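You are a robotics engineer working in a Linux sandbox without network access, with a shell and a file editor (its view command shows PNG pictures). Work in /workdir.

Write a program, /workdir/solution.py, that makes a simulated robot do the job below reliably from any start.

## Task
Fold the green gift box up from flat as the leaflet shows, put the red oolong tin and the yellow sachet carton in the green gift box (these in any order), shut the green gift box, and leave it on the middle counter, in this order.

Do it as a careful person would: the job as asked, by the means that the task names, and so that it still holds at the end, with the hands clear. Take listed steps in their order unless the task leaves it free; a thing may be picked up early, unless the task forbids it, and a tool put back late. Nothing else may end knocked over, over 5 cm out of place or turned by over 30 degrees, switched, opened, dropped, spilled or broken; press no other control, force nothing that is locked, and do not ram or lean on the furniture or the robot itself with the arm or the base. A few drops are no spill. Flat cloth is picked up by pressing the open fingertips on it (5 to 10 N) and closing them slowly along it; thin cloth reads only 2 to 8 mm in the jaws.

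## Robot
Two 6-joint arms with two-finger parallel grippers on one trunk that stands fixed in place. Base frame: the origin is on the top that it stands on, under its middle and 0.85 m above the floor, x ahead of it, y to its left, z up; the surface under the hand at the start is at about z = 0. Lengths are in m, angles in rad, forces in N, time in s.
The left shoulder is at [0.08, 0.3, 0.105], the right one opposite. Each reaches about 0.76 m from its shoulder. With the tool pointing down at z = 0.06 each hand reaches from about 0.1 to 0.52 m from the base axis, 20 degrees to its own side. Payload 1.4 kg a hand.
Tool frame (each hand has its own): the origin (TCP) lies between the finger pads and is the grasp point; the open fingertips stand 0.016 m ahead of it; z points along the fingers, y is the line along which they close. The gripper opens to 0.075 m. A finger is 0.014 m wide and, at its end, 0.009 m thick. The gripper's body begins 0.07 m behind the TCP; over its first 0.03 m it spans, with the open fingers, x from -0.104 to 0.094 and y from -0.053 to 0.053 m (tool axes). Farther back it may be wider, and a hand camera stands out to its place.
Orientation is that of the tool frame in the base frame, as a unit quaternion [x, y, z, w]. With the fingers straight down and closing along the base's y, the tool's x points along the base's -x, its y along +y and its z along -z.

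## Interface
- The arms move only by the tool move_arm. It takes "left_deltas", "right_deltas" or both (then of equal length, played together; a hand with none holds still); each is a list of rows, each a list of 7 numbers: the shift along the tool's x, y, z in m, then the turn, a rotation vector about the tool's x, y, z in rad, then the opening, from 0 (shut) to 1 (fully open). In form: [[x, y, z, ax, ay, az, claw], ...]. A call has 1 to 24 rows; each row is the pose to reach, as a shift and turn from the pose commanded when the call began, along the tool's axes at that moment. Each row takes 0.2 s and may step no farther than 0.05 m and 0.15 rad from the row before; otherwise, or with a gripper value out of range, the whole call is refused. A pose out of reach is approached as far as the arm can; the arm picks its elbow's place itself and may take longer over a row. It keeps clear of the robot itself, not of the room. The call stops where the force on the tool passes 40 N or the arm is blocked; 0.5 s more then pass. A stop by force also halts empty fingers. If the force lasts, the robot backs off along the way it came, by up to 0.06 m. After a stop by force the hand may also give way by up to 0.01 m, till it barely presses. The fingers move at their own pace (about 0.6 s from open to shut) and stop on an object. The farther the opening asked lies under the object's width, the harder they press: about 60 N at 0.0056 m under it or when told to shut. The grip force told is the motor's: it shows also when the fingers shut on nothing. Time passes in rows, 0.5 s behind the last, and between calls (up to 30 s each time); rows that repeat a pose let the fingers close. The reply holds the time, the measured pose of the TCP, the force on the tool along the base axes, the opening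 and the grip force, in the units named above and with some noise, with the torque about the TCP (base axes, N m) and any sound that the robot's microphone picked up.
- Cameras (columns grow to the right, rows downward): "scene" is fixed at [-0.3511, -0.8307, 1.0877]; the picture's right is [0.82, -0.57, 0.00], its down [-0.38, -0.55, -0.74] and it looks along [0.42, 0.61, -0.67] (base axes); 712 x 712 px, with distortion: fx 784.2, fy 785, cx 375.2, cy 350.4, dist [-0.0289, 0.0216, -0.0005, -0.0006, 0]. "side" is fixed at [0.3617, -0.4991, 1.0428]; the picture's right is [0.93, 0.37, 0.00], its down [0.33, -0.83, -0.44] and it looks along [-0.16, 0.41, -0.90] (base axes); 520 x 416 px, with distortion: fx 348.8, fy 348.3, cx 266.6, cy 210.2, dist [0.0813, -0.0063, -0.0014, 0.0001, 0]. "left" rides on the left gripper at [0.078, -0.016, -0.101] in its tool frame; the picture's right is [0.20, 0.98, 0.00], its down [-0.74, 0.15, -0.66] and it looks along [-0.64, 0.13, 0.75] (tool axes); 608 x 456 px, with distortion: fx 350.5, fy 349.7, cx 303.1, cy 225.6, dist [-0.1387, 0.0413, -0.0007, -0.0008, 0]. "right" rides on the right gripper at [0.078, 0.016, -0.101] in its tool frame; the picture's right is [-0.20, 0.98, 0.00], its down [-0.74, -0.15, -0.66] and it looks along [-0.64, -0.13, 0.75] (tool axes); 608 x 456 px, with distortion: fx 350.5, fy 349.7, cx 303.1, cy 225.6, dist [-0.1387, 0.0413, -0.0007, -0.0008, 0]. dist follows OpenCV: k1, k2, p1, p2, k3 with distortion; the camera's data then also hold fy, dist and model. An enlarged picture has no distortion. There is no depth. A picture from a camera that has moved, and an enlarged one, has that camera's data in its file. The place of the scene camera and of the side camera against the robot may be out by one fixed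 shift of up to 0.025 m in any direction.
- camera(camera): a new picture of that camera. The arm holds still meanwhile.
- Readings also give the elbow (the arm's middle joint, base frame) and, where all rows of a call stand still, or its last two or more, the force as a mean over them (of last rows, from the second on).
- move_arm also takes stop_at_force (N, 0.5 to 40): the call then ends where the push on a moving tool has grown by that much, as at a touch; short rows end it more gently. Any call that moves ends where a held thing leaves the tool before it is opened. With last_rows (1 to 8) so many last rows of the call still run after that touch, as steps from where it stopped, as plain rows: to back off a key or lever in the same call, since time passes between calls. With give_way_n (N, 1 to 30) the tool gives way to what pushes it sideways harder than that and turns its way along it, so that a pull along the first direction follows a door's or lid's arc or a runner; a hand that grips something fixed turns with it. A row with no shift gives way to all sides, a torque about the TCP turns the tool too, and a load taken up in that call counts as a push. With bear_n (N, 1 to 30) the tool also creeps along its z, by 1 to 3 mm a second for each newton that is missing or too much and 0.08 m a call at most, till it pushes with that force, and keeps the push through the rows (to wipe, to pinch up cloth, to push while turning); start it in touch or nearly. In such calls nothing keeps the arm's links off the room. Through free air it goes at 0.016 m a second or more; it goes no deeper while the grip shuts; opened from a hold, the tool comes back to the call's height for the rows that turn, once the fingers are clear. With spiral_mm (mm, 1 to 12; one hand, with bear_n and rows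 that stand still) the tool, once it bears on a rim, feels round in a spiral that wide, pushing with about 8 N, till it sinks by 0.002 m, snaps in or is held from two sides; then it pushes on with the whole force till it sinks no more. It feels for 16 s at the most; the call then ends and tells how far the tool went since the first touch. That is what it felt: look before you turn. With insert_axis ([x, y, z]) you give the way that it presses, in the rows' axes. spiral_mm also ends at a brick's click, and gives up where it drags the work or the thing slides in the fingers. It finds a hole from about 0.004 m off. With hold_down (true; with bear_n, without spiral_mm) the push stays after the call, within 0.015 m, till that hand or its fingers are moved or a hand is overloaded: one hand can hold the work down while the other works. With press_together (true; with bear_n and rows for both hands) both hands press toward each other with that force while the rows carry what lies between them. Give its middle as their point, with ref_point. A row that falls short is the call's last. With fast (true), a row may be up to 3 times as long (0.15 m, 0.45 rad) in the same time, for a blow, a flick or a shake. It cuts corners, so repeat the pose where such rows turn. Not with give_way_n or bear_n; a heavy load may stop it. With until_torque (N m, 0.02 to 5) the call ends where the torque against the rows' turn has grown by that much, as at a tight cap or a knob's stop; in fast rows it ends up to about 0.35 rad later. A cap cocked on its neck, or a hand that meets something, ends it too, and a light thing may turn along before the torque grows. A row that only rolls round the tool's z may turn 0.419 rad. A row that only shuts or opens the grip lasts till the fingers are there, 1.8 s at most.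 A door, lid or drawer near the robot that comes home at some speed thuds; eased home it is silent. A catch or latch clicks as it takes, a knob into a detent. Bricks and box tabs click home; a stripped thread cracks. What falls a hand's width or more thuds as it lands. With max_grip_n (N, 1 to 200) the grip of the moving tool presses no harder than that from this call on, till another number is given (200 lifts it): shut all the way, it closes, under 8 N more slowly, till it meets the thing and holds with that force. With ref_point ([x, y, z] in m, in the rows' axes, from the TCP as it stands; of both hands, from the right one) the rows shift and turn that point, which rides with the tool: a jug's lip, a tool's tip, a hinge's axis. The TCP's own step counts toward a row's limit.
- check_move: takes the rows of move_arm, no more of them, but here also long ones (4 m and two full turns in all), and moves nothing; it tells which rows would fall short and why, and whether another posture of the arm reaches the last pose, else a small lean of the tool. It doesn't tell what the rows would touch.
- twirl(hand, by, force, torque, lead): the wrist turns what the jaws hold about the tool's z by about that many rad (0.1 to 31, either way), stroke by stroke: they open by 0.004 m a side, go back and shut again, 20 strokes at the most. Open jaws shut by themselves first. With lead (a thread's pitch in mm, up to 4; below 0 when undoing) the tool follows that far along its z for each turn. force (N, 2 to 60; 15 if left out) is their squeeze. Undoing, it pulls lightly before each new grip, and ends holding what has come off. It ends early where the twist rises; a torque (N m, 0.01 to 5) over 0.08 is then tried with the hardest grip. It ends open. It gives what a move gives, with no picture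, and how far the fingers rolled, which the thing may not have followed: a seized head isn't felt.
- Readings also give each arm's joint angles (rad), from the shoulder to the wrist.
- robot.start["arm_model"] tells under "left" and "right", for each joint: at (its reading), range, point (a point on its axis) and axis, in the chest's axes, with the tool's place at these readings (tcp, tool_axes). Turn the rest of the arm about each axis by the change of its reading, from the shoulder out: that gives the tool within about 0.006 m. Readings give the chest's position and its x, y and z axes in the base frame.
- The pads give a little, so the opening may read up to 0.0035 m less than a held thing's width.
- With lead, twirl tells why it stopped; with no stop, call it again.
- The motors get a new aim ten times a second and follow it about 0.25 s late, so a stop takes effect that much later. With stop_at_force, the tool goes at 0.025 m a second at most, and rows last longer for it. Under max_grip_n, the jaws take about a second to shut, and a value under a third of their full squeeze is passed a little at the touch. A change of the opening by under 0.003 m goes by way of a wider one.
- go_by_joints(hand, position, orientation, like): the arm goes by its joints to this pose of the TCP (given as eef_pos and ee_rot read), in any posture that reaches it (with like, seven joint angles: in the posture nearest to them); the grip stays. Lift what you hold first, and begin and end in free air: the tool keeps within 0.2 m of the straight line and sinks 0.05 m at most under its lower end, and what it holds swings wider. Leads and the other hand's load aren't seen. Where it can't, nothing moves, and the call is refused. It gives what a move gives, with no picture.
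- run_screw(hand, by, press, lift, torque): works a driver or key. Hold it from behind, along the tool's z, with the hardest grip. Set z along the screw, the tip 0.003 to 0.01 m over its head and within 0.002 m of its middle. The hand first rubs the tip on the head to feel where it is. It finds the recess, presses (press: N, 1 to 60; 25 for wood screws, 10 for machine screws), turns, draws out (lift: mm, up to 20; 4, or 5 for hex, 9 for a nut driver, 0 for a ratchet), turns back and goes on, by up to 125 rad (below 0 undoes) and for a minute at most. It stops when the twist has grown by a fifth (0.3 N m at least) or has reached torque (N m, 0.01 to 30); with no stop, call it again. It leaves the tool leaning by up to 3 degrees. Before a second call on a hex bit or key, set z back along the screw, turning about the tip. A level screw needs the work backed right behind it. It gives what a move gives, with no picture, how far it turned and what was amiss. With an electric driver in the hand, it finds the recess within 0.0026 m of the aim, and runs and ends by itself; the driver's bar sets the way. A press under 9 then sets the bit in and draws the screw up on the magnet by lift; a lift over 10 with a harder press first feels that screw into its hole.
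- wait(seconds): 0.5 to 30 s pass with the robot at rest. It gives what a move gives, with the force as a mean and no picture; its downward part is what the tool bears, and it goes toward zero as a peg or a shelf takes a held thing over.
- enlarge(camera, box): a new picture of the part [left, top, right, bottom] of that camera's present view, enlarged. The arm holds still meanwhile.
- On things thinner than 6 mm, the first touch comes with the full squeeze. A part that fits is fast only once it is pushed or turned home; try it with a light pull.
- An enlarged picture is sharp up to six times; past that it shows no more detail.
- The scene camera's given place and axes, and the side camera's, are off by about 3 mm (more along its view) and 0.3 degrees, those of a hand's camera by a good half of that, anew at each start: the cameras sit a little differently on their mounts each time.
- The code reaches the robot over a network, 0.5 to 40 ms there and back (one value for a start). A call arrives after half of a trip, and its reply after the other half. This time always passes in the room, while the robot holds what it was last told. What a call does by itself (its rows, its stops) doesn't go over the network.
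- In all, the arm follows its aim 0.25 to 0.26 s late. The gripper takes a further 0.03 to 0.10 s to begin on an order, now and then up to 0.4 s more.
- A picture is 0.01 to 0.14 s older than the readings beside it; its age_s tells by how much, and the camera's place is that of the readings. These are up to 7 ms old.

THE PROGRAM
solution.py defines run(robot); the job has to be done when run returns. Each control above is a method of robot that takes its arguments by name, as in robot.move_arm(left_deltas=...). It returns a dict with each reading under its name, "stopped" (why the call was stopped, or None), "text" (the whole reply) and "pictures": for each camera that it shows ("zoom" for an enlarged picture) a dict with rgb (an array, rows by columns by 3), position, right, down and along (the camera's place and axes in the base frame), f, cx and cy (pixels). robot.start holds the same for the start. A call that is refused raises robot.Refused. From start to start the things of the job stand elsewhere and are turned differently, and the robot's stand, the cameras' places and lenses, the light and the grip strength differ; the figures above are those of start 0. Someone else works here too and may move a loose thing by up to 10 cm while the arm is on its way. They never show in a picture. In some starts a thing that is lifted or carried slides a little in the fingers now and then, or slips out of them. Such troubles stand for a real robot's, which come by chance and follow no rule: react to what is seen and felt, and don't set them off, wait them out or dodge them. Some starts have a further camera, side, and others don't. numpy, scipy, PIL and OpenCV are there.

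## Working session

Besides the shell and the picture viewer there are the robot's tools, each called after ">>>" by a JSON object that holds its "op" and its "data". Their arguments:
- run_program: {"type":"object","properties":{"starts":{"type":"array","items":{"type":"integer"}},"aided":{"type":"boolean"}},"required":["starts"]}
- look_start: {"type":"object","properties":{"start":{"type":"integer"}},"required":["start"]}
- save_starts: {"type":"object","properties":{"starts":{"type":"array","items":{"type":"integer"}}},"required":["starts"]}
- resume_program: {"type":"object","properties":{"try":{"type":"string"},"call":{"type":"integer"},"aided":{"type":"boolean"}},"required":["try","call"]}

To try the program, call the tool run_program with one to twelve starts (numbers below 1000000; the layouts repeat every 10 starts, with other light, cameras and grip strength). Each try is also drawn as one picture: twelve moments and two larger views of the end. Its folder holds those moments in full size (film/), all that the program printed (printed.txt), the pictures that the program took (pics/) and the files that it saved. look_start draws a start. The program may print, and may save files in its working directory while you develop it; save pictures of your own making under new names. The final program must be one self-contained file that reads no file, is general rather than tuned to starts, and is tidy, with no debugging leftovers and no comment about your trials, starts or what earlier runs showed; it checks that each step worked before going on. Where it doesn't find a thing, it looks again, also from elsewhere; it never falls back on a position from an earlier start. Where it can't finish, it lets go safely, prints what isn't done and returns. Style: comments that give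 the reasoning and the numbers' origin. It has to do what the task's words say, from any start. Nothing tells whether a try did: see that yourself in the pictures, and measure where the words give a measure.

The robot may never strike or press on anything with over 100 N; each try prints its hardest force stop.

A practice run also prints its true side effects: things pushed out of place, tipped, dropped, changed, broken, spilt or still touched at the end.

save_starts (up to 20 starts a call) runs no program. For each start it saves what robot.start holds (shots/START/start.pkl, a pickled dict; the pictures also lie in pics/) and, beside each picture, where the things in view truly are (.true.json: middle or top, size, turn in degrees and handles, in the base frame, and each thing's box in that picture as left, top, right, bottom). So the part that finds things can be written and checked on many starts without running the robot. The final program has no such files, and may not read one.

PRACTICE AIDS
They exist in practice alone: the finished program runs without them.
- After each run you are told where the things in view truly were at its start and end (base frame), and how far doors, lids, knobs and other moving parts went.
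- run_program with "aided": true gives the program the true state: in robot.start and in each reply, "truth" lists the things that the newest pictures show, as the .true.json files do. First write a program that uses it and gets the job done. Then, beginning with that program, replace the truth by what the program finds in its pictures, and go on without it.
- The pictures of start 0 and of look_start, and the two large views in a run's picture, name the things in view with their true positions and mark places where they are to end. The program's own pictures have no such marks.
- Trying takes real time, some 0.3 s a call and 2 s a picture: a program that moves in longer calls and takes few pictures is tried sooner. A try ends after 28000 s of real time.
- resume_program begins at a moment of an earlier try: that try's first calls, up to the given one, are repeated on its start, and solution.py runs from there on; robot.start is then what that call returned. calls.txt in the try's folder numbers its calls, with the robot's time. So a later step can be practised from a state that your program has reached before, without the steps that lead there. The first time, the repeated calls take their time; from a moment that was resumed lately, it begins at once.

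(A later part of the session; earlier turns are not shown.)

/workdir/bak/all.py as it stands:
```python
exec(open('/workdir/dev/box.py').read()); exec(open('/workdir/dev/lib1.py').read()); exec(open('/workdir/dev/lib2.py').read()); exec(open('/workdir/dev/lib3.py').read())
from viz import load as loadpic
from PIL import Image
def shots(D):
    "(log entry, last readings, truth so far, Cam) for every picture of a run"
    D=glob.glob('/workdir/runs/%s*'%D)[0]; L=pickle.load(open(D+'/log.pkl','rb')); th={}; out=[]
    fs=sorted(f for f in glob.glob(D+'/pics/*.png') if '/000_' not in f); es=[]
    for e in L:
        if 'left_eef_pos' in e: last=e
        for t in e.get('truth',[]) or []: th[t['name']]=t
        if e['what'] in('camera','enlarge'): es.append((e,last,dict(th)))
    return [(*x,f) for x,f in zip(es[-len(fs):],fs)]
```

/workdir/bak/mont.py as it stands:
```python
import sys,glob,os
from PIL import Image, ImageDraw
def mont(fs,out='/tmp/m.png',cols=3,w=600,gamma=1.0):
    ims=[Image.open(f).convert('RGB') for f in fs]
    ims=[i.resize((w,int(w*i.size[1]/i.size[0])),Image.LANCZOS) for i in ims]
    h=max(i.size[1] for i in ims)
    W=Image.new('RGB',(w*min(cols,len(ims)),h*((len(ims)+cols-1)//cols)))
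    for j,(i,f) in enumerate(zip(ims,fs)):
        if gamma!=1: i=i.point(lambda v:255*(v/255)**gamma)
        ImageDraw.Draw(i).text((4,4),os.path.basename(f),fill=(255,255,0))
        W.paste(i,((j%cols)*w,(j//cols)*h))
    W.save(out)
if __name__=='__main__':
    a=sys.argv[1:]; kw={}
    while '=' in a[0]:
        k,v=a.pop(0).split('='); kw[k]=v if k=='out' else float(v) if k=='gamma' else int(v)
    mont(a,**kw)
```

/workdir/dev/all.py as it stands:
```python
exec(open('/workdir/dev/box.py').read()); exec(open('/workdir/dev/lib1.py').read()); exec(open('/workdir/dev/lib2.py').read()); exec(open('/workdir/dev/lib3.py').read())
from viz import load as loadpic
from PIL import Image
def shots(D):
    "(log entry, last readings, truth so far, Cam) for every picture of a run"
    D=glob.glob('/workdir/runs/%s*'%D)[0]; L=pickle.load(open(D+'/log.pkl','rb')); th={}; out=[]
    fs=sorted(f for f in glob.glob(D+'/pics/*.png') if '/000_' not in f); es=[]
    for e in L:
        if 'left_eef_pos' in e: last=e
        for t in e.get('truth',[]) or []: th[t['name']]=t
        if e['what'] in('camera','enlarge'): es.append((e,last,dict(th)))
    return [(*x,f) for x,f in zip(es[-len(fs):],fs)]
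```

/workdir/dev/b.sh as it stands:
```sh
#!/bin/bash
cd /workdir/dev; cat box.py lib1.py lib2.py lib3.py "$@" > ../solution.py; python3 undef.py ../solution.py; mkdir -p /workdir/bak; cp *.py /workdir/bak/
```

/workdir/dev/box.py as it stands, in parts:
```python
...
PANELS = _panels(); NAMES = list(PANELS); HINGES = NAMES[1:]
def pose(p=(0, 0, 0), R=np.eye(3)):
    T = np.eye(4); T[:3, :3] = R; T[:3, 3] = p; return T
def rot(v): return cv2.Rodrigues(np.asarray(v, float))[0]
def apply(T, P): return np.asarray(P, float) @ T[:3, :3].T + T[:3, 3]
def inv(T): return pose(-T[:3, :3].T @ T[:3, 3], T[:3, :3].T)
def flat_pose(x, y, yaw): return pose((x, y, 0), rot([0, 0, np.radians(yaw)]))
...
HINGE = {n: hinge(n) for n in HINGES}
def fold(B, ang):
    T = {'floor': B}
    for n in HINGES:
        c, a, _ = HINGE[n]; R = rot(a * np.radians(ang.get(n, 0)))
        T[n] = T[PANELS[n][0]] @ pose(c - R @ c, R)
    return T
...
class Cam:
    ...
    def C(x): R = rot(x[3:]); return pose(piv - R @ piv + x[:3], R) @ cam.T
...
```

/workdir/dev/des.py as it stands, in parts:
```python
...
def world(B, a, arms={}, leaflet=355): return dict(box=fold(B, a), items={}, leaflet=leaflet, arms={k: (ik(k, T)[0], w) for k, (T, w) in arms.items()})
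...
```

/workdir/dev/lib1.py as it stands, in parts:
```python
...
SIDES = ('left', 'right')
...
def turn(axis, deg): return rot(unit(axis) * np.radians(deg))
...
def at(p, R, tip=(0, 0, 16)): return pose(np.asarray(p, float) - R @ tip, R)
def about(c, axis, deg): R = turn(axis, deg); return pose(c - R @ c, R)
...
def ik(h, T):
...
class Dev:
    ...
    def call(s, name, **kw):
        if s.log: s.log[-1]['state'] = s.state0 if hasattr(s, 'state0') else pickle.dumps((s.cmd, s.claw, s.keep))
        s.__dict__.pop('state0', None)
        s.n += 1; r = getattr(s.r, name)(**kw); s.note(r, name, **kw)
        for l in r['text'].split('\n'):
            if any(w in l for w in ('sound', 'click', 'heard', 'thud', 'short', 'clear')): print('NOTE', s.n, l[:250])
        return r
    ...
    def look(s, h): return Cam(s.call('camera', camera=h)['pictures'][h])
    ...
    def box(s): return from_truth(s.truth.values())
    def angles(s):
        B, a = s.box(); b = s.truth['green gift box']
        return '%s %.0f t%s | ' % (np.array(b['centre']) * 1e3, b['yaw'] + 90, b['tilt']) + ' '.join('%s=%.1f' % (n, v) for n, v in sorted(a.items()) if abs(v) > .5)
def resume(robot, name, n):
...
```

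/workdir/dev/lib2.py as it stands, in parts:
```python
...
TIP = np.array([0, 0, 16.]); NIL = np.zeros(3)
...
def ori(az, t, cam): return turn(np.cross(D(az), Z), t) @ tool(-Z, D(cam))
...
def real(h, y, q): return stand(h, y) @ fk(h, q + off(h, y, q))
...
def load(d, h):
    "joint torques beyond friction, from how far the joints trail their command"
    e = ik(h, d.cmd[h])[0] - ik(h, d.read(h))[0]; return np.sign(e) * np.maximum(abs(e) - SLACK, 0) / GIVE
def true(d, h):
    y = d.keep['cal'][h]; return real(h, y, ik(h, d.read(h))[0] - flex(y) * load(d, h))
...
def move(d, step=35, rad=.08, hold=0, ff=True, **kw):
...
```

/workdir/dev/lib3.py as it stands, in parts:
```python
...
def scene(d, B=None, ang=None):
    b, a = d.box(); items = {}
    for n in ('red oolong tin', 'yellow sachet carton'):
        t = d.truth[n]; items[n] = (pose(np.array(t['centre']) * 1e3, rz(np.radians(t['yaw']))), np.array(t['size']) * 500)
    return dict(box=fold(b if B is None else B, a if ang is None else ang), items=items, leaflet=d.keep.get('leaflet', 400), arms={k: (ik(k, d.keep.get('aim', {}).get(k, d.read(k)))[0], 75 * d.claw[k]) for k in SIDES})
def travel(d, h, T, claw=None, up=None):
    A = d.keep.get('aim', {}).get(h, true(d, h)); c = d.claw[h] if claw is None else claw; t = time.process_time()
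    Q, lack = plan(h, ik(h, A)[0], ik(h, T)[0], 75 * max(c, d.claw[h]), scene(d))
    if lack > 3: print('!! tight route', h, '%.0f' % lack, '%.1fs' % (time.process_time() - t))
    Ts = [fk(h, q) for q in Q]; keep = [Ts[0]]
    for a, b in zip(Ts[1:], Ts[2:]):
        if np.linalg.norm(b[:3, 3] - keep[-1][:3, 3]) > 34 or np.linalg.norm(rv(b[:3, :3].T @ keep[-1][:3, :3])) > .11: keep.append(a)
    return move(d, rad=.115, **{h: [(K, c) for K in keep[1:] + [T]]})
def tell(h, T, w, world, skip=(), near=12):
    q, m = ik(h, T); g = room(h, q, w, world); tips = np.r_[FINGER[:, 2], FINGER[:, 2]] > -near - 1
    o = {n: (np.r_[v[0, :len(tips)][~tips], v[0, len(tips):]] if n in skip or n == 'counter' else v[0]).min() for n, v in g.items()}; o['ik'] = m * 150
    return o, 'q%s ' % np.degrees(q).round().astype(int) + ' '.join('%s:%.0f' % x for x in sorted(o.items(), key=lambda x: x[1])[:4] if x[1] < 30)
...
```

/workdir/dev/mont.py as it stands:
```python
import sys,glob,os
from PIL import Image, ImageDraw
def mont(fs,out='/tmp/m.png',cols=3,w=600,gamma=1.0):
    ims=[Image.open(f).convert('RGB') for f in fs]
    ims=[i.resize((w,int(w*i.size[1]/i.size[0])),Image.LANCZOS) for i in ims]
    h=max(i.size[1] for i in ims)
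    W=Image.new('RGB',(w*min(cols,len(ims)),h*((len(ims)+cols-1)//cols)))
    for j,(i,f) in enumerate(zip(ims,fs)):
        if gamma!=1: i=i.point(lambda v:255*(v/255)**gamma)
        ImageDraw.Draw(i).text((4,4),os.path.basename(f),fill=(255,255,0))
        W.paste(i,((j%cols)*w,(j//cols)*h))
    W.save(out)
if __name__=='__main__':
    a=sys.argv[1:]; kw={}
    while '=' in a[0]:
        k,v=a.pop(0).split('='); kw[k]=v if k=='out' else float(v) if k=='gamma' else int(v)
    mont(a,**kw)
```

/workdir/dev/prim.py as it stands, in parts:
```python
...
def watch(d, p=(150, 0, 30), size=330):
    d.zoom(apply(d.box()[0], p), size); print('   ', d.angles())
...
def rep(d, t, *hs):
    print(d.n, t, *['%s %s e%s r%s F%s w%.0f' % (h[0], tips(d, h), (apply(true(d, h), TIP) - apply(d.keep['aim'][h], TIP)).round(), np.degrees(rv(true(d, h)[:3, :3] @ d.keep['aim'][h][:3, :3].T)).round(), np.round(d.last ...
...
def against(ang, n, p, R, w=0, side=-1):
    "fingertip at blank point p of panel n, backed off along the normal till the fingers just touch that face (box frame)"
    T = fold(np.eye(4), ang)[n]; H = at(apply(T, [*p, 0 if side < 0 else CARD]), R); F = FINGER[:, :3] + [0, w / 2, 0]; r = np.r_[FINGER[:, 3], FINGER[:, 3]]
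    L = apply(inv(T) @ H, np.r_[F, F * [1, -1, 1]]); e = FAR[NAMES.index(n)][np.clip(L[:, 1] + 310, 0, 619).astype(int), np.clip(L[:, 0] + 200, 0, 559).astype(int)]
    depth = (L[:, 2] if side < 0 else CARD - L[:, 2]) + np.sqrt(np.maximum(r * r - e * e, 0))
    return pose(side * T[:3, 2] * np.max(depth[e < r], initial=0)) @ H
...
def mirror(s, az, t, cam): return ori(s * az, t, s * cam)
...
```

View /tmp/m.png

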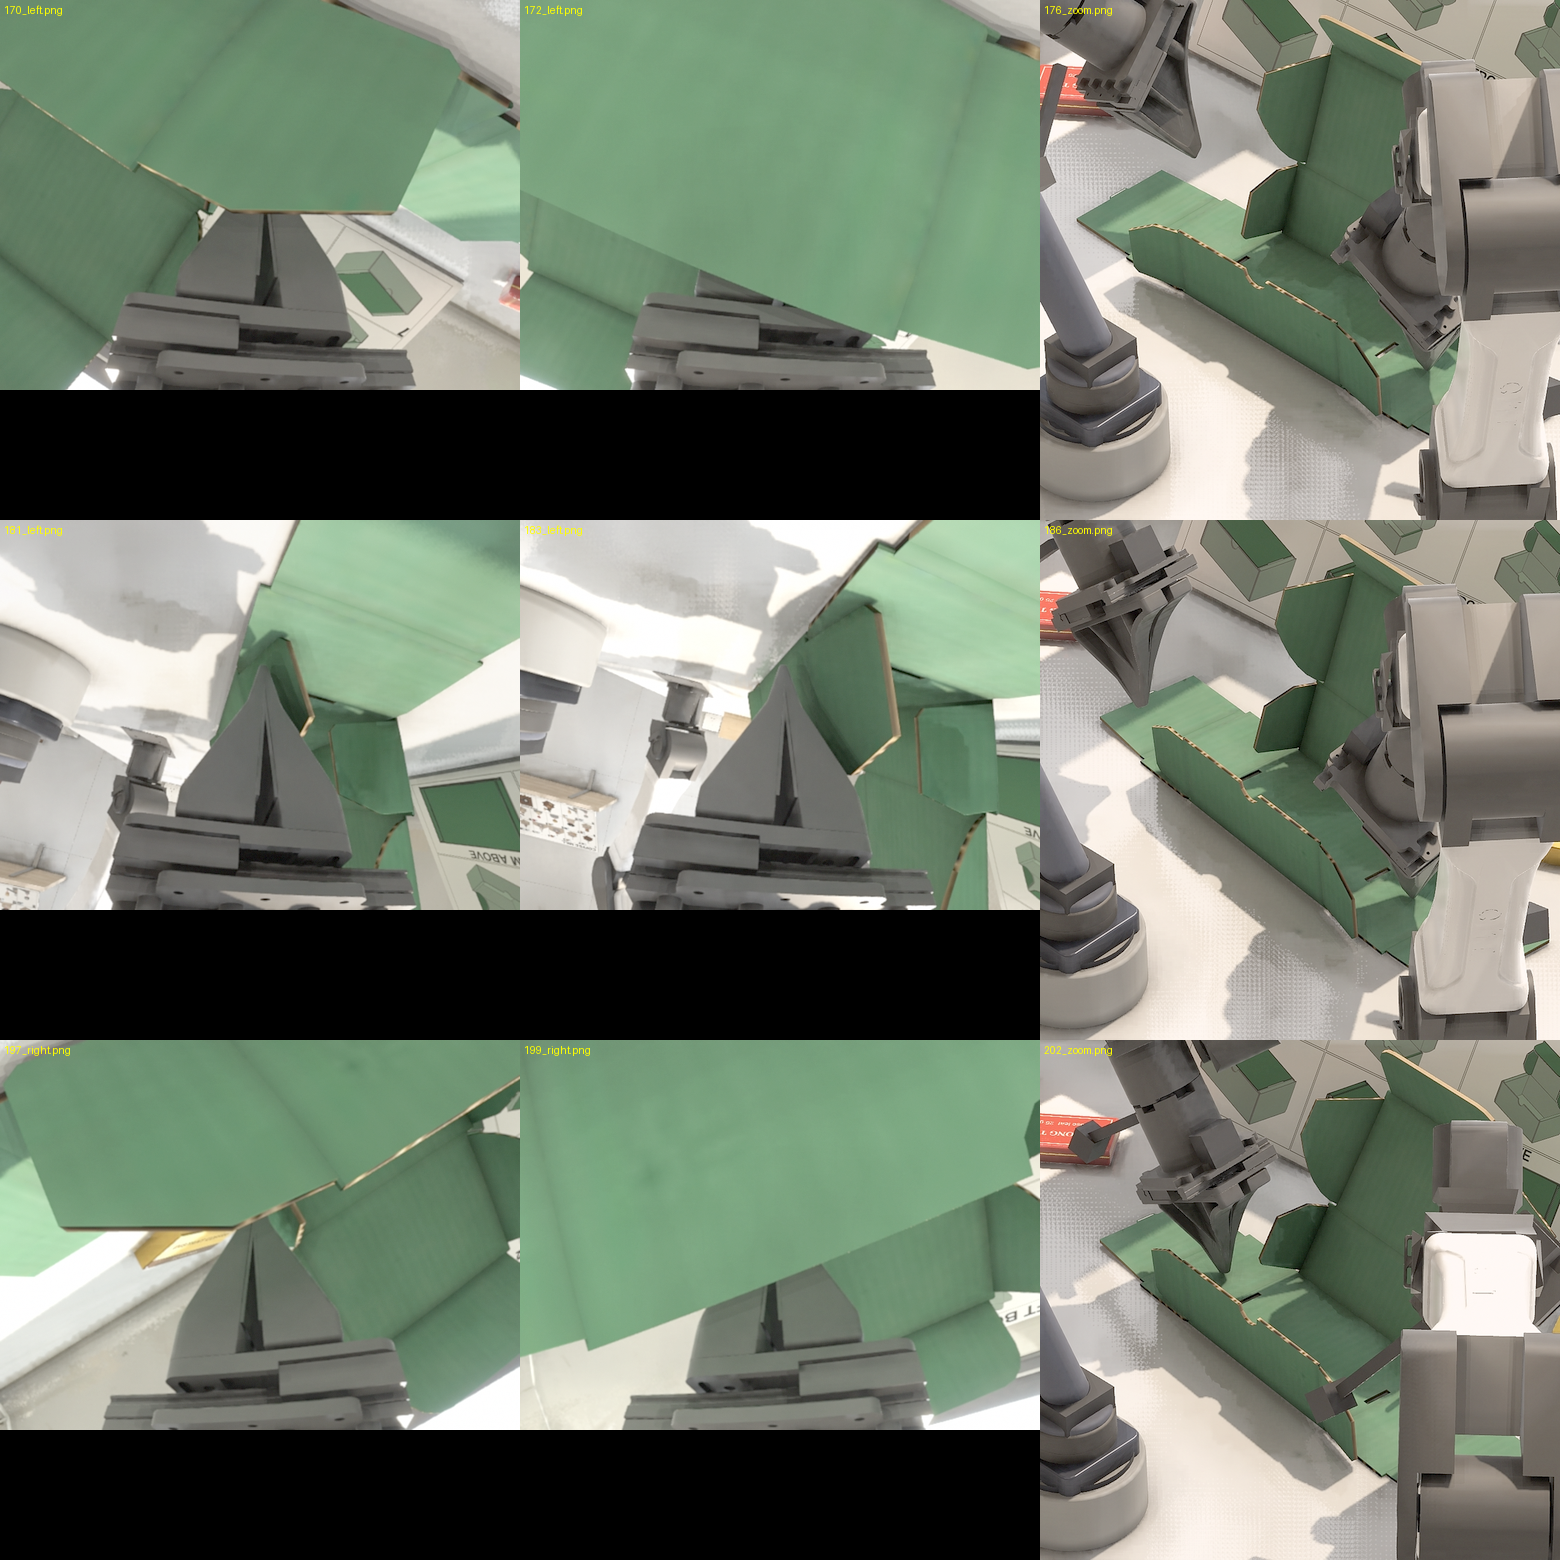

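```bash
cd /workdir/dev; cat > t.py <<'E'
from des import *
L=pickle.load(open('/workdir/runs/045_start9/log.pkl','rb'))
for e in L:
    if 128<=e['n']<=134:
        th={t['name']:t for t in e.get('truth',[])}; print(e['n'],e['what'],e.get('left_eef_pos'),th.get('green gift box left lid wing',{}).get('now'), len(e['kw'].get('left_deltas',[])))
d=resume(None,'045_start9',130); W=scene(d)
for n in (131,132):
  e=[e for e in L if e['n']==n][0]; C=pickle.loads([x for x in L if x['n']==n-1][0]['state'])[0]['left']
  for r in e['kw']['left_deltas']:
    T=C@pose(np.array(r[:3])*1e3,rot(r[3:6])); T=real('left',d.keep['cal']['left'],ik('left',T)[0]); print(n,apply(inv(d.box()[0])@T,TIP).round(),tell('left',T,0,W)[1])
E
python3 t.py; cd ..; ls runs/045*/film
```

```text
128 move_arm [0.2486, 0.2719, 0.137] 0.2 0
129 move_arm [0.2486, 0.2719, 0.137] None 0
130 move_arm [0.2486, 0.272, 0.137] None 0
131 move_arm [0.3079, 0.1253, 0.0293] 0.2 12
132 move_arm [0.2297, 0.0873, 0.0569] 54.2 13
133 camera None 54.2 0
134 move_arm [0.2438, 0.0483, 0.0551] 117.9 7
131 [ 48. 253. 110.] q[ -7  -8 112  72   1 -13] 
131 [ 60. 242. 103.] q[ -8  -9 113  68   2 -18] 
131 [ 73. 234.  96.] q[ -8  -9 115  63   3 -24] 
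131 [ 86. 221.  80.] q[ -8  -9 120  55   6 -25] 
131 [100. 205.  62.] q[ -8  -9 126  45  10 -27] 
131 [108. 191.  50.] q[ -9  -9 130  37  13 -29] 
131 [114. 173.  39.] q[-10  -8 134  28  16 -30] 
131 [117. 155.  31.] q[-12  -8 137  20  19 -31] wingL:27
131 [114. 138.  23.] q[-13  -7 141  12  23 -29] wingL:19
131 [106. 127.  21.] q[-14  -8 145   7  27 -27] wingL:16 bearL:24
131 [ 96. 117.  18.] q[-14  -8 148   2  31 -26] bearL:10 wingL:16
131 [ 90. 112.  16.] q[-14  -8 150  -1  33 -25] bearL:4 wingL:14 counter:28
132 [ 66. 115.  12.] q[-15 -11 152   5  33 -26] bearL:-5 outerL:8 wingL:19 topL:20
132 [ 60. 117.  13.] q[-16 -15 154   4  31 -27] bearL:-5 outerL:5 topL:18 wingL:22
132 [ 54. 119.  15.] q[-17 -18 156   5  29 -28] bearL:-5 outerL:6 topL:18 innerL:22
132 [ 47. 118.  17.] q[-19 -23 158   5  26 -29] bearL:2 outerL:8 topL:20 innerL:24
132 [ 40. 118.  19.] q[-22 -27 159   5  22 -31] bearL:9 outerL:10 topL:22 wingL:24
132 [ 36. 116.  21.] q[-25 -30 161   6  18 -33] outerL:11 bearL:14 wingL:23 topL:25
132 [ 31. 113.  22.] q[-29 -33 161   7  14 -34] outerL:13 bearL:18 wingL:22 body:23
132 [ 28. 110.  24.] q[-33 -35 162   7   9 -36] outerL:15 wingL:21 body:22 bearL:22
132 [ 25. 105.  27.] q[-37 -37 162   8   4 -39] outerL:18 body:22 wingL:23 bearL:26
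132 [25. 99. 32.] q[-42 -37 161   8  -2 -41] outerL:23 wingL:24 body:25 bearL:27
132 [22. 95. 32.] q[-46 -36 160   9  -7 -43] outerL:23 body:28 floor:28 wingL:28
132 [21. 89. 33.] q[-50 -35 159   9 -12 -45] outerL:24 floor:26 wingL:30
132 [20. 84. 34.] q[-54 -33 158   9 -17 -47] outerL:25 floor:26
00_204s.png
01_218s.png
02_232s.png
03_232s.png
04_250s.png
05_264s.png
06_279s.png
07_298s.png
08_316s.png
09_316s.png
10_334s.png
11_336s.png
```

```bash
cd /workdir/dev; cat > t.py <<'E'
from des import *
for n in (132,134):
  d=resume(None,'045_start9',n); W=scene(d); T=true(d,'left'); print(d.last['time_s'],tell('left',T,0,W)[1])
  P=apply(inv(T)@W['box']['wingL'],[(u,v,0) for u,v in PANELS['wingL'][2]]); print(P.round())
  P=apply(inv(T)@W['box']['bearL'],[(u,v,0) for u,v in PANELS['bearL'][2]]); print(P.round())
E
python3 t.py; cd ..; python3 dev/mont.py cols=2 w=700 gamma=.7 runs/045*/film/0[23]_*
```

```text
252.8 q[-54 -33 158  10 -17 -47] bearL:-0 wingL:6 outerL:24 floor:26
[[ -53.  -20.   34.]
 [ -50.  -16.   19.]
 [ -53.  -14.    4.]
 [ -59.  -14.  -13.]
 [ -67.  -15.  -29.]
 [ -92.  -25.  -44.]
 [-125.  -49.  -10.]]
[[ -5.   7.  59.]
 [ 19.  -1.  25.]
 [ 18.  -3.  20.]
 [-10. -15.   3.]
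 [-35. -15.  15.]
 [-50. -11.  32.]]
254.8 q[-65 -14 146  12 -37 -55] bearL:3 wingL:7 back:18 front:22
[[ -45.   12.   18.]
 [ -42.    3.    6.]
 [ -45.   -6.   -7.]
 [ -52.  -15.  -21.]
 [ -61.  -24.  -34.]
 [ -88.  -29.  -46.]
 [-126.   -5.  -17.]]
[[  8.  29.  40.]
 [ 21. -10.  28.]
 [ 19. -15.  25.]
 [-13. -21.  11.]
 [-33.  -1.  12.]
 [-42.  19.  18.]]
```

View /tmp/m.png

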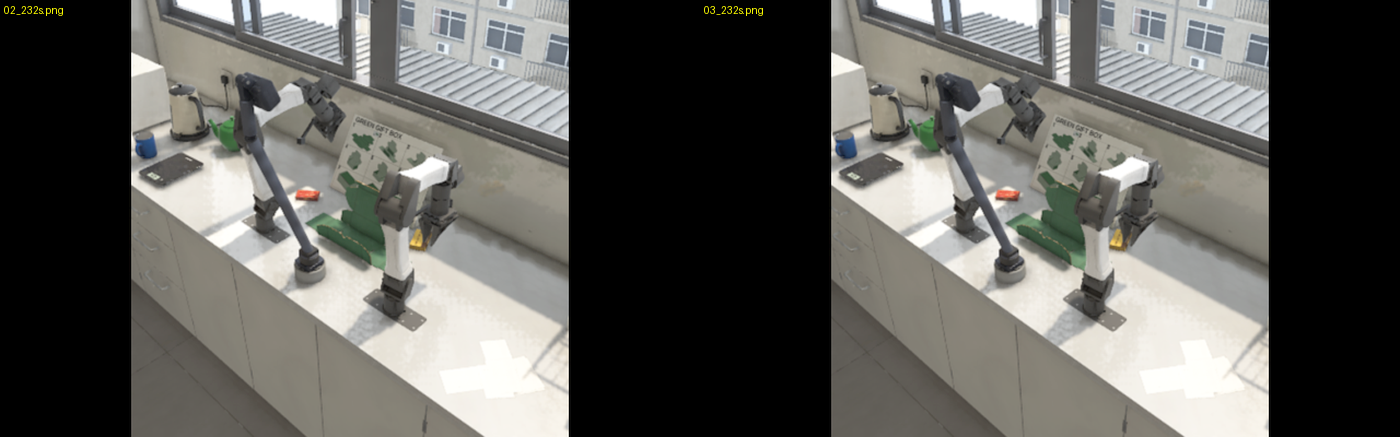

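```bash
cd /workdir/dev; cat >> prim.py <<'E'
def wallgrip(s, a, v=48, t=25): return at(apply(fold(np.eye(4), a)['front'], [-51.4 - 38, s * v, 1.5]), turn(Y, 0) @ mirror(-s, 90, t, 270))
def wallhold(d, h, force=10):
    s = 1 if h == 'left' else -1; B, a = d.box(); G = B @ wallgrip(s, a)
    travel(d, h, G @ pose([0, 0, -35]), .35); move(d, step=12, **{h: [G]}); move(d, hold=4, **{h: [(G, 0)]}); move(d, **{h: [(G, None, -force * Z)]}); rep(d, 'wall', h)
def letgo(d, h, claw=.35, back=45):
    A = d.keep['aim'][h]; move(d, **{h: [(A, None, NIL), (A, claw), A, A, A @ pose([0, 0, -back])]})
def earpoint(n, r=40, z=11): return (1 if n[0] == 'b' else -1) * (51.4 + z), (1 if n[-1] == 'L' else -1) * (80 + r)
EARS = dict(b=[(295, 48, 180), (310, 48, 180), (325, 48, 180), (340, 48, 180), (345, 48, 180)], f=[(275, 40, 100), (275, 40, 100), (270, 40, 90), (270, 42, 90), (265, 42, 90)])
def ear(d, n, top=142, wait=5):
    s = 1 if n[-1] == 'L' else -1; h = SIDES[s < 0]; B, a = d.box(); K = np.array(EARS[n[0]])
    def P(th): return B @ against({**a, n: th}, n, earpoint(n), mirror(s, *[np.interp(th, [0, 45, 90, 120, 150], k) for k in K.T]))
    def F(th): return 1.5 * fold(B, {**a, n: th})[n][:3, 2]
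    travel(d, h, pose(-7 * F(a[n]) + 6 * Z) @ P(a[n]), 0)
    for x, y in ((a[n], 30), (30, 60), (60, 90), (90, top)):
        move(d, step=10, **{h: [(P(t), None, F(t)) for t in np.linspace(x, y, 4)]}); d.look(h); rep(d, n + str(y), h)
    d.call('wait', seconds=wait)
    move(d, step=12, **{h: [(P(t), None, NIL) for t in np.linspace(top, 75, 6)] + [pose([0, 40 * s, 30]) @ P(75)]}); watch(d, (0, 0, 50), 380)
def park(d, h): travel(d, h, at([230, 250 if h == 'left' else -250, 90], ori(0, 0, 150 if h == 'left' else 210)))
E
sed -i "s/if abs(v) > .5)/if abs(v) > 1.9)/" lib1.py
cat > t.py <<'E'
from des import *
B=flat_pose(220,0,0); a=dict(front=85,back=78,tuck=50)
for t in (25,35):
 H=B@wallgrip(-1,a,48,t); print(tell('right',H,26,world(B,dict(a,fearR=88,bearR=88)),('front',),40)[1])
 for n,a0 in (('bearL',a),('fearL',dict(a,bearL=85))):
  K=np.array(EARS[n[0]])
  for th in (0,45,90,120,142):
    T=B@against({**a0,n:th},n,earpoint(n),mirror(1, *[np.interp(th, [0, 45, 90, 120, 150], k) for k in K.T])); print(n,th,apply(inv(B)@T,TIP).round(),tell('left',T,0,world(B,{**a0,n:th},{'right':(H,2)}),(n,),60)[1])
E
python3 t.py
```

```text
q[ 64 -11 132  37 -11 -24] fearR:13
bearL 0 [ 71. 120.   9.] q[-13  -8 151   2  36 -25] outerL:11 leaflet:16 topL:17 innerL:20
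bearL 45 [ 34. 116.  16.] q[-27 -30 163   2  17 -34] outerL:7 body:18 topL:21 wingL:24
bearL 90 [15. 89. 21.] q[-52 -33 162   4 -13 -47] outerL:12 floor:14 fearL:22 body:23
bearL 120 [16. 67. 20.] q[-66 -19 152  10 -33 -55] floor:12 fearL:12 front:13 outerL:16
bearL 142 [25. 52. 18.] q[-68 -12 147  10 -35 -56] other arm:-2 floor:10 front:12 fearL:12
fearL 0 [-68. 120.  11.] q[-47 -41 160  28  23  26] body:-4 outerL:11 topL:23 innerL:26
fearL 45 [-33. 117.  14.] q[-39 -31 154  26  28  34] outerL:7 topL:21 innerL:26
fearL 90 [-13.  86.  16.] q[-41 -20 148  23  29  41] outerL:9 bearL:10 floor:11 front:28
fearL 120 [-14.  67.  16.] q[-45 -18 148  17  28  37] floor:9 bearL:11 outerL:14 tuck:23
fearL 142 [-21.  54.  15.] q[-47 -15 146  17  29  35] floor:8 tuck:11 bearL:14 front:18
q[ 60 -19 141  27 -17 -25] fearR:6
bearL 0 [ 71. 120.   9.] q[-13  -8 151   2  36 -25] outerL:11 leaflet:16 topL:17 innerL:20
bearL 45 [ 34. 116.  16.] q[-27 -30 163   2  17 -34] outerL:7 body:18 topL:21 wingL:24
bearL 90 [15. 89. 21.] q[-52 -33 162   4 -13 -47] outerL:12 floor:14 fearL:22 body:23
bearL 120 [16. 67. 20.] q[-66 -19 152  10 -33 -55] floor:12 fearL:12 front:13 outerL:16
bearL 142 [25. 52. 18.] q[-68 -12 147  10 -35 -56] floor:10 front:12 fearL:12 counter:18
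fearL 0 [-68. 120.  11.] q[-47 -41 160  28  23  26] body:-4 outerL:11 topL:23 innerL:26
fearL 45 [-33. 117.  14.] q[-39 -31 154  26  28  34] outerL:7 topL:21 innerL:26
fearL 90 [-13.  86.  16.] q[-41 -20 148  23  29  41] outerL:9 bearL:10 floor:11 front:28
fearL 120 [-14.  67.  16.] q[-45 -18 148  17  28  37] floor:9 bearL:11 outerL:14 tuck:23
fearL 142 [-21.  54.  15.] q[-47 -15 146  17  29  35] floor:8 tuck:11 bearL:14 front:18
```

```bash
cd /workdir/dev; cat >> prim.py <<'E'
EARS['b'][3:] = [(330, 48, 170), (330, 48, 165)]
def wallhold(d, h, to, force=10):
    s = 1 if h == 'left' else -1; B, a = d.box(); G = B @ wallgrip(s, a, 48, 28)
    travel(d, h, G @ pose([0, 0, -35]), .35); move(d, step=12, **{h: [G]}); move(d, hold=4, **{h: [(G, 0)]})
    G = to @ inv(B) @ G; move(d, step=12, rad=.04, hold=1, **{h: [(G, None, -2 * Z), (G, None, -force * Z)]}); rep(d, 'wall', h); watch(d, (0, 0, 50), 380)
E
cat > t.py <<'E'
from des import *
B=flat_pose(228,-35,0); a=dict(front=85,back=78,tuck=50)
for t in (28,):
 H=B@wallgrip(-1,a,48,t); print(tell('right',H,26,world(B,dict(a,fearR=88,bearR=88)),('front',),40)[1])
 for n,a0 in (('bearL',a),('fearL',dict(a,bearL=85))):
  K=np.array(EARS[n[0]])
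  for th in (0,45,90,120,142):
    T=B@against({**a0,n:th},n,earpoint(n),mirror(1, *[np.interp(th, [0, 45, 90, 120, 150], k) for k in K.T])); print(n,th,apply(inv(B)@T,TIP).round(),tell('left',T,0,world(B,{**a0,n:th},{'right':(H,2)}),(n,),60)[1])
E
python3 t.py
cat > e21.py <<'E'
FROM = ('044_start9', 127)
def job(d):
    wallhold(d, 'right', flat_pose(230, -35, 0)); ear(d, 'bearL'); ear(d, 'fearL'); letgo(d, 'right'); park(d, 'right')
    wallhold(d, 'left', flat_pose(230, 35, 0)); ear(d, 'bearR'); ear(d, 'fearR'); letgo(d, 'left')
E
./b.sh prim.py e21.py
```

```text
q[ 56 -20 138  37 -15 -30] fearR:11
bearL 0 [ 71. 120.   9.] q[-21  -4 149  -4  31 -32] leaflet:8 outerL:11 topL:17 innerL:20
bearL 45 [ 34. 116.  16.] q[-35 -21 159  -5  11 -40] outerL:7 topL:21 wingL:24 innerL:26
bearL 90 [15. 89. 21.] q[-57 -21 156  -1 -16 -50] outerL:12 floor:14 fearL:22 counter:29
bearL 120 [16. 66. 20.] q[-64 -13 149   1 -25 -44] floor:12 outerL:16 front:16 fearL:17
bearL 142 [25. 52. 18.] q[-64  -8 146   0 -25 -41] floor:10 front:16 counter:18 fearL:20
fearL 0 [-68. 120.  11.] q[-54 -31 156  19  20  20] outerL:11 body:23 topL:23 innerL:26
fearL 45 [-33. 117.  14.] q[-46 -23 151  19  24  27] outerL:7 topL:21 innerL:26
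fearL 90 [-13.  86.  16.] q[-47 -12 143  17  26  36] outerL:9 bearL:10 floor:11 front:28
fearL 120 [-14.  67.  16.] q[-49 -10 143  13  26  33] floor:9 bearL:11 outerL:14 front:24
fearL 142 [-21.  54.  15.] q[-51  -7 141  13  27  31] floor:8 tuck:12 bearL:14 front:18
built
```

>>> {"op": "resume_program", "data": {"try": "044_start9", "call": 127, "aided": true}}

```text
start 9: the program ran to its end; ended at 279 s after 20 calls; force stops 1, the hardest at 47 N; side effects: gift box front is still touched; picture: runs/046_start9/film.png
truly, at the start (base frame, m): green gift box middle [0.133, 0.069, 0.002], turned -102.0 degrees; red oolong tin middle [0.289, 0.321, 0.009], turned 114.0 degrees; green gift box inside top [0.137, 0.068, 0.003], turned -102.0 degrees; yellow sachet carton middle [0.372, -0.156, 0.009], turned 23.0 degrees; middle counter top [0.23, 0.02, 0.0], turned -90.0 degrees; gift box leaflet middle [0.504, 0.117, 0.133], turned -90.0 degrees; green gift box left lid wing middle [0.311, 0.128, 0.002], turned to 0.0 degrees (shut 90.0, open 0.0); green gift box left back ear middle [0.233, 0.153, 0.002], turned to 0.0 degrees (shut 90.0, open 0.0); green gift box left inner wall middle [0.17, 0.246, 0.002], turned to -0.0 degrees (shut 90.0, open 0.0); green gift box left wall top middle [0.163, 0.213, 0.002], turned to -0.0 degrees (shut 90.0, open 0.0); green gift box left outer wall middle [0.156, 0.18, 0.002], turned to -0.0 degrees (shut 90.0, open 0.0); green gift box right lid wing middle [0.273, -0.057, 0.002], turned to 0.0 degrees (shut 90.0, open 0.0); green gift box tuck flap middle [0.367, 0.02, 0.002], turned to -0.0 degrees (shut 90.0, open 0.0); green gift box lid middle [0.292, 0.035, 0.002], turned to -0.0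 degrees (shut 90.0, open 0.0); green gift box back wall middle [0.213, 0.052, 0.002], turned to -0.0 degrees (shut 90.0, open 0.0); green gift box right back ear middle [0.191, -0.048, 0.002], turned to 0.0 degrees (shut 90.0, open 0.0)
truly, at the end (base frame, m): green gift box middle [0.221, -0.037, 0.002], turned -90.0 degrees; red oolong tin middle [0.299, 0.338, 0.009], turned 126.0 degrees; green gift box inside top [0.225, -0.037, 0.003], turned -90.0 degrees; yellow sachet carton middle [0.372, -0.156, 0.009], turned 23.0 degrees; middle counter top [0.23, 0.02, 0.0], turned -90.0 degrees; green gift box left front ear middle [0.167, 0.066, 0.031], turned to -10.8 degrees (shut 90.0, open 0.0); green gift box right front ear middle [0.166, -0.139, 0.031], turned to -10.8 degrees (shut 90.0, open 0.0); green gift box front wall middle [0.171, -0.037, 0.032], turned to 91.8 degrees (shut 90.0, open 0.0); green gift box left outer wall middle [0.221, 0.077, 0.002], turned to 0.2 degrees (shut 90.0, open 0.0); green gift box right outer wall middle [0.221, -0.151, 0.002], turned to -0.0 degrees (shut 90.0, open 0.0); green gift box left wall top middle [0.221, 0.111, 0.002], turned to 0.1 degrees (shut 90.0, open 0.0); green gift box left inner wall middle [0.221, 0.144, 0.002], turned to -0.0 degrees (shut 90.0, open 0.0); green gift box right wall top middle [0.221, -0.184, 0.002], turned to 1.0 degrees (shut 90.0, open 0.0); green gift box right back ear middle [0.283, -0.139, 0.029], turned to 0.0 degrees (shut 90.0, open 0.0); green gift box back wall middle [0.284, -0.037, 0.03], turned to 69.1 degrees (shut 90.0, open 0.0); green gift box left back ear middle [0.262, 0.043, 0.037], turned to 90.0 degrees (shut 90.0, open 0.0)
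truly, parts that move: green gift box left lid wing turns from 90 (shut) to 0 (open) degrees: 0 at the start, 0 to 1.2 on the way, 1.2 at the end; green gift box left back ear turns from 90 (shut) to 0 (open) degrees: 0 at the start, -1.4 to 154.1 on the way, 90 at the end; green gift box left inner wall turns from 90 (shut) to 0 (open) degrees: -0 at the start, -0 to -0 on the way, -0 at the end; green gift box left wall top turns from 90 (shut) to 0 (open) degrees: -0 at the start, -0 to 0.1 on the way, 0.1 at the end; green gift box left outer wall turns from 90 (shut) to 0 (open) degrees: -0 at the start, -0 to 1.6 on the way, 0.2 at the end; green gift box right lid wing turns from 90 (shut) to 0 (open) degrees: 0 at the start, -5.4 to 0 on the way, -5.4 at the end; green gift box tuck flap turns from 90 (shut) to 0 (open) degrees: -0 at the start, -0 to 49.8 on the way, 49.8 at the end; green gift box lid turns from 90 (shut) to 0 (open) degrees: -0 at the start, -0.3 to -0 on the way, -0.3 at the end
132 wall r [-53.1 -47.5  36.8] e[-0.  1. -3.] r[-0.  0. -0.] F[-2. -3.  4.] w2 [228. -35.   2.] 0 t0 | back=74.8 fearL=-10.8 fearR=-10.8 front=90.2 tuck=49.8 wingR=-5.4
    [228. -35.   2.] 0 t0 | back=74.8 fearL=-10.8 fearR=-10.8 front=90.2 tuck=49.8 wingR=-5.4
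STOP 134 stopped in row 10 (left hand): the force on the tool passed its limit at 47 N (the readings are from after the stop); the commande
136 bearL30 l [ 53.  121.4  11.2] e[-1.  3. -3.] r[ 1. -0. -0.] F[ 7. -0. -0.] w0 [225. -34.   2.] 2 t1 | back=74.3 bearL=22.4 fearL=-10.8 fearR=-10.8 front=91.0 tuck=49.8 wingR=-5.4
138 bearL60 l [ 34.9 108.6  18. ] e[-4.  0. -2.] r[ 1.  1. -1.] F[ 2.  1. -4.] w0 [219. -35.   3.] 2 t1 | back=76.3 bearL=54.6 fearL=-10.8 fearR=-10.8 front=92.7 tuck=49.8 wingR=-5.4
140 bearL90 l [19.  91.2 18.9] e[-4.  0. -4.] r[ 1.  1. -1.] F[-0.  5. -2.] w0 [221. -37.   2.] 0 t0 | back=78.9 bearL=90.9 fearL=-10.8 fearR=-10.8 front=92.0 tuck=49.8 wingR=-5.4
142 bearL142 l [35.7 55.6 14.1] e[ 2.  2. -6.] r[ 1. -0.  1.] F[-2.  5.  0.] w0 [221. -37.   2.] 0 t0 | back=70.8 bearL=153.6 fearL=-10.8 fearR=-10.8 front=92.0 tuck=49.8 wingR=-5.4
    [221. -37.   2.] 0 t0 | back=69.7 bearL=90.0 fearL=-10.8 fearR=-10.8 front=91.9 tuck=49.8 wingR=-5.4
NOTE 147 left hand out of reach, approached as far as the arm can: row 14 (row 14: the arm would meet the robot's body; short by 0.011 m and 0.052 rad)
FAILED Short() [('run', 464), ('job', 545), ('ear', 532), ('travel', 391), ('move', 291), ('go', 223)]
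```

```bash
cd /workdir; cat runs/046*/printed.txt | cut -c1-200 | sed 's/ tuck=[0-9.]*//; s/ wingR=-5.4//' | head -12
```

```text
132 wall r [-53.1 -47.5  36.8] e[-0.  1. -3.] r[-0.  0. -0.] F[-2. -3.  4.] w2 [228. -35.   2.] 0 t0 | back=74.8 fearL=-10.8 fearR=-10.8 front=90.2
    [228. -35.   2.] 0 t0 | back=74.8 fearL=-10.8 fearR=-10.8 front=90.2
STOP 134 stopped in row 10 (left hand): the force on the tool passed its limit at 47 N (the readings are from after the stop); the commande
136 bearL30 l [ 53.  121.4  11.2] e[-1.  3. -3.] r[ 1. -0. -0.] F[ 7. -0. -0.] w0 [225. -34.   2.] 2 t1 | back=74.3 bearL=22.4 fearL=-10.8 fearR=-10.8 front=91.0
138 bearL60 l [ 34.9 108.6  18. ] e[-4.  0. -2.] r[ 1.  1. -1.] F[ 2.  1. -4.] w0 [219. -35.   3.] 2 t1 | back=76.3 bearL=54.6 fearL=-10.8 fearR=-10.8 front=92.7
140 bearL90 l [19.  91.2 18.9] e[-4.  0. -4.] r[ 1.  1. -1.] F[-0.  5. -2.] w0 [221. -37.   2.] 0 t0 | back=78.9 bearL=90.9 fearL=-10.8 fearR=-10.8 front=92.0
142 bearL142 l [35.7 55.6 14.1] e[ 2.  2. -6.] r[ 1. -0.  1.] F[-2.  5.  0.] w0 [221. -37.   2.] 0 t0 | back=70.8 bearL=153.6 fearL=-10.8 fearR=-10.8 front=92.0
    [221. -37.   2.] 0 t0 | back=69.7 bearL=90.0 fearL=-10.8 fearR=-10.8 front=91.9
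NOTE 147 left hand out of reach, approached as far as the arm can: row 14 (row 14: the arm would meet the robot's body; short by 0.011 m and 0.052 rad)
FAILED Short() [('run', 464), ('job', 545), ('ear', 532), ('travel', 391), ('move', 291), ('go', 223)]
```

```bash
cd /workdir; cat runs/034*/printed.txt | sed 's/.*| //' | cut -c1-120 | head -40; cat dev/e14.py dev/e15.py | head -40
```

```text
held 110 for 0: rest 56.0 t 79.9
held 109 for 10: rest 64.5 t 97.3
held 110 for 30: rest 64.6 t 134.7
held 109 for 90: rest 64.9 t 233.1
held 109 for 240: rest 65.1 t 484.1
!! reach left 0.02
held 59 for 0: rest 58.6 t 489.8
!! reach left -0.3
NOTE 91 left hand out of reach, approached as far as the arm can: row 3 (row 3: joint 4 at its end (1 is at the shoulder
FAILED Short() [('run', 366), ('job', 376), ('move', 291), ('go', 223)]
FROM = ('033_start9', 46)
def job(d):
    h = 'left'; B = d.box()[0]; c, ax, out = HINGE['tuck']; T = at(c + 17 * Z, ori(0, 0, 90))
    B = pose([-40, 0, 0]) @ B; move(d, step=5, left=[B @ T])
    def P(th): return B @ about(c, ax, th - 90) @ T
    t0 = 90
    for th, w, rest in ((110, 0, 70), (110, 10, 70), (110, 30, 70), (110, 90, 70), (110, 240, 80), (60, 0, 60), (45, 0, 60), (35, 0, 50), (100, 0, 60)):
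        move(d, rad=.1, left=[(P(t), 0) for t in np.linspace(t0, th, 5)]); d.look(h); a = d.box()[1]['tuck']
        for k in range(int(np.ceil(w / 30))): d.call('wait', seconds=min(w, 30))
        move(d, rad=.1, left=[(P(t), 0, NIL) for t in np.linspace(th, rest, 5)] + [(P(rest), .8)], hold=3); d.look(h); print('held %.0f for %d: rest %.1f' % (a, w, d.box()[1]['tuck']), 't', d.last['time_s'])
        B = d.box()[0]; move(d, hold=3, left=[(P(rest), 0)]); t0 = rest
FROM = ('033_start9', 46)
def job(d):
    h = 'left'; B = d.box()[0]; c = HINGE['back'][0]; G = inv(B) @ d.keep['aim'][h]; k = HINGE['tuck'][0]
    def P(th, ex=2):
        return B @ about(c, -Y, th) @ pose([ex * min(1, th / 20), 0, 0]) @ about(k, -Y, -np.interp(th, [0, 30, 100], [0, 20, 65])) @ turn4(th) @ G
    def turn4(th): return about(k + 15 * Z, X, -np.interp(th, [30, 70], [0, 15]))
    hold(d, 'right', apply(B, [25, -170, 3]), B[:3, :3] @ ori(90, 15, 215))
    t0 = 0
    for th in (20, 45, 65, 85):
        move(d, step=10, left=[P(t) for t in np.linspace(t0, th, 5)[1:]]); watch(d, (100, 0, 80), 420); rep(d, th, h); t0 = th
    d.call('wait', seconds=6)
    move(d, step=10, left=[P(t, 0) for t in np.linspace(t0, 48, 5)[1:]]); watch(d, (100, 0, 80), 420); rep(d, 'back', h)
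    leave(d, 'right', (0, -10, 30)); A = d.keep['aim'][h]; to = flat_pose(225, 30, 0)
    move(d, step=12, left=[to @ inv(B) @ A]); watch(d, (100, 0, 80), 420); rep(d, 'drag', h)
    A = d.keep['aim'][h]; move(d, left=[(A, .4), (A, .4), A @ pose([0, 0, -55])]); watch(d, (100, 0, 80), 420)
```

```bash
cd /workdir/dev; cat > e22.py <<'E'
FROM = ('046_start9', 145)
def job(d):
    h = 'right'; B = d.box()[0]; G = d.keep['aim'][h]; c, ax, _ = HINGE['front']
    def P(th): return B @ about(c, ax, th - 90) @ inv(B) @ G
    move(d, right=[(P(90), 0, NIL)]); d.look(h); t0 = 90
    for th, w in ((80, 0), (70, 0), (60, 0), (60, 8), (90, 0), (50, 0), (90, 0), (90, 8), (112, 0)):
        move(d, right=[(P(t), 0) for t in np.linspace(t0, th, 4)], hold=2); a = d.box()[1]['front']
        if w: d.call('wait', seconds=w)
        t0 = (th + 2 * 75) / 3
        move(d, right=[(P(th), .9), P(th), P(th), P(t0)], hold=2); print('held %.1f for %d: rest %.1f' % (a, w, d.box()[1]['front']))
        move(d, hold=3, right=[(P(t0), 0)])
E
./b.sh prim.py e22.py
```

```text
built
```

>>> {"op": "resume_program", "data": {"try": "046_start9", "call": 145, "aided": true}}

```text
start 9: the program ran to its end; ended at 337 s after 31 calls; force stops 1, the hardest at 45 N; side effects: gift box front is still touched; picture: runs/047_start9/film.png
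truly, at the start (base frame, m): green gift box middle [0.133, 0.069, 0.002], turned -102.0 degrees; red oolong tin middle [0.289, 0.321, 0.009], turned 114.0 degrees; green gift box inside top [0.137, 0.068, 0.003], turned -102.0 degrees; yellow sachet carton middle [0.372, -0.156, 0.009], turned 23.0 degrees; middle counter top [0.23, 0.02, 0.0], turned -90.0 degrees; gift box leaflet middle [0.504, 0.117, 0.133], turned -90.0 degrees; green gift box left lid wing middle [0.311, 0.128, 0.002], turned to 0.0 degrees (shut 90.0, open 0.0); green gift box left back ear middle [0.233, 0.153, 0.002], turned to 0.0 degrees (shut 90.0, open 0.0); green gift box left inner wall middle [0.17, 0.246, 0.002], turned to -0.0 degrees (shut 90.0, open 0.0); green gift box left wall top middle [0.163, 0.213, 0.002], turned to -0.0 degrees (shut 90.0, open 0.0); green gift box left outer wall middle [0.156, 0.18, 0.002], turned to -0.0 degrees (shut 90.0, open 0.0); green gift box right lid wing middle [0.273, -0.057, 0.002], turned to 0.0 degrees (shut 90.0, open 0.0); green gift box tuck flap middle [0.367, 0.02, 0.002], turned to -0.0 degrees (shut 90.0, open 0.0); green gift box lid middle [0.292, 0.035, 0.002], turned to -0.0 degrees (shut 90.0, open 0.0); green gift box back wall middle [0.213, 0.052, 0.002], turned to -0.0 degrees (shut 90.0, open 0.0); green gift box right back ear middle [0.191, -0.048, 0.002], turned to 0.0 degrees (shut 90.0, open 0.0)
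truly, at the end (base frame, m): green gift box middle [0.242, -0.003, 0.002], turned -90.0 degrees; red oolong tin middle [0.299, 0.338, 0.009], turned 126.0 degrees; green gift box inside top [0.246, -0.003, 0.003], turned -90.0 degrees; yellow sachet carton middle [0.372, -0.156, 0.009], turned 23.0 degrees; middle counter top [0.23, 0.02, 0.0], turned -90.0 degrees; green gift box right front ear middle [0.184, -0.105, 0.031], turned to -8.9 degrees (shut 90.0, open 0.0); green gift box left outer wall middle [0.242, 0.111, 0.002], turned to 0.4 degrees (shut 90.0, open 0.0); green gift box left back ear middle [0.283, 0.078, 0.037], turned to 87.7 degrees (shut 90.0, open 0.0); green gift box left front ear middle [0.185, 0.1, 0.03], turned to -7.6 degrees (shut 90.0, open 0.0); green gift box left wall top middle [0.242, 0.145, 0.002], turned to 0.1 degrees (shut 90.0, open 0.0); green gift box front wall middle [0.188, -0.002, 0.032], turned to 84.6 degrees (shut 90.0, open 0.0); green gift box left inner wall middle [0.242, 0.178, 0.002], turned to -0.0 degrees (shut 90.0, open 0.0); green gift box right outer wall middle [0.242, -0.117, 0.002], turned to -1.0 degrees (shut 90.0, open 0.0); green gift box left lid wing middle [0.334, 0.092, 0.105], turned to 0.2 degrees (shut 90.0, open 0.0); green gift box right wall top middle [0.241, -0.15, 0.002], turned to 0.9 degrees (shut 90.0, open 0.0); green gift box right back ear middle [0.304, -0.105, 0.029], turned to 0.0 degrees (shut 90.0, open 0.0)
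truly, parts that move: green gift box left lid wing turns from 90 (shut) to 0 (open) degrees: 0 at the start, 0 to 0.2 on the way, 0.2 at the end; green gift box left back ear turns from 90 (shut) to 0 (open) degrees: 0 at the start, -1.4 to 150.5 on the way, 87.7 at the end; green gift box left inner wall turns from 90 (shut) to 0 (open) degrees: -0 at the start, -0.1 to -0 on the way, -0 at the end; green gift box left wall top turns from 90 (shut) to 0 (open) degrees: -0 at the start, -0 to 0.1 on the way, 0.1 at the end; green gift box left outer wall turns from 90 (shut) to 0 (open) degrees: -0 at the start, -0 to 0.8 on the way, 0.4 at the end; green gift box right lid wing turns from 90 (shut) to 0 (open) degrees: 0 at the start, -5.4 to 0 on the way, -5.4 at the end; green gift box tuck flap turns from 90 (shut) to 0 (open) degrees: -0 at the start, -0 to 49.8 on the way, 49.8 at the end; green gift box lid turns from 90 (shut) to 0 (open) degrees: -0 at the start, -0.3 to -0 on the way, -0.3 at the end
held 76.2 for 0: rest 76.0
held 68.8 for 0: rest 68.8
held 60.4 for 0: rest 67.9
held 60.3 for 8: rest 67.9
held 87.3 for 0: rest 85.1
held 60.4 for 0: rest 67.9
held 88.0 for 0: rest 85.1
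held 87.6 for 8: rest 85.1
held 108.2 for 0: rest 85.0
```

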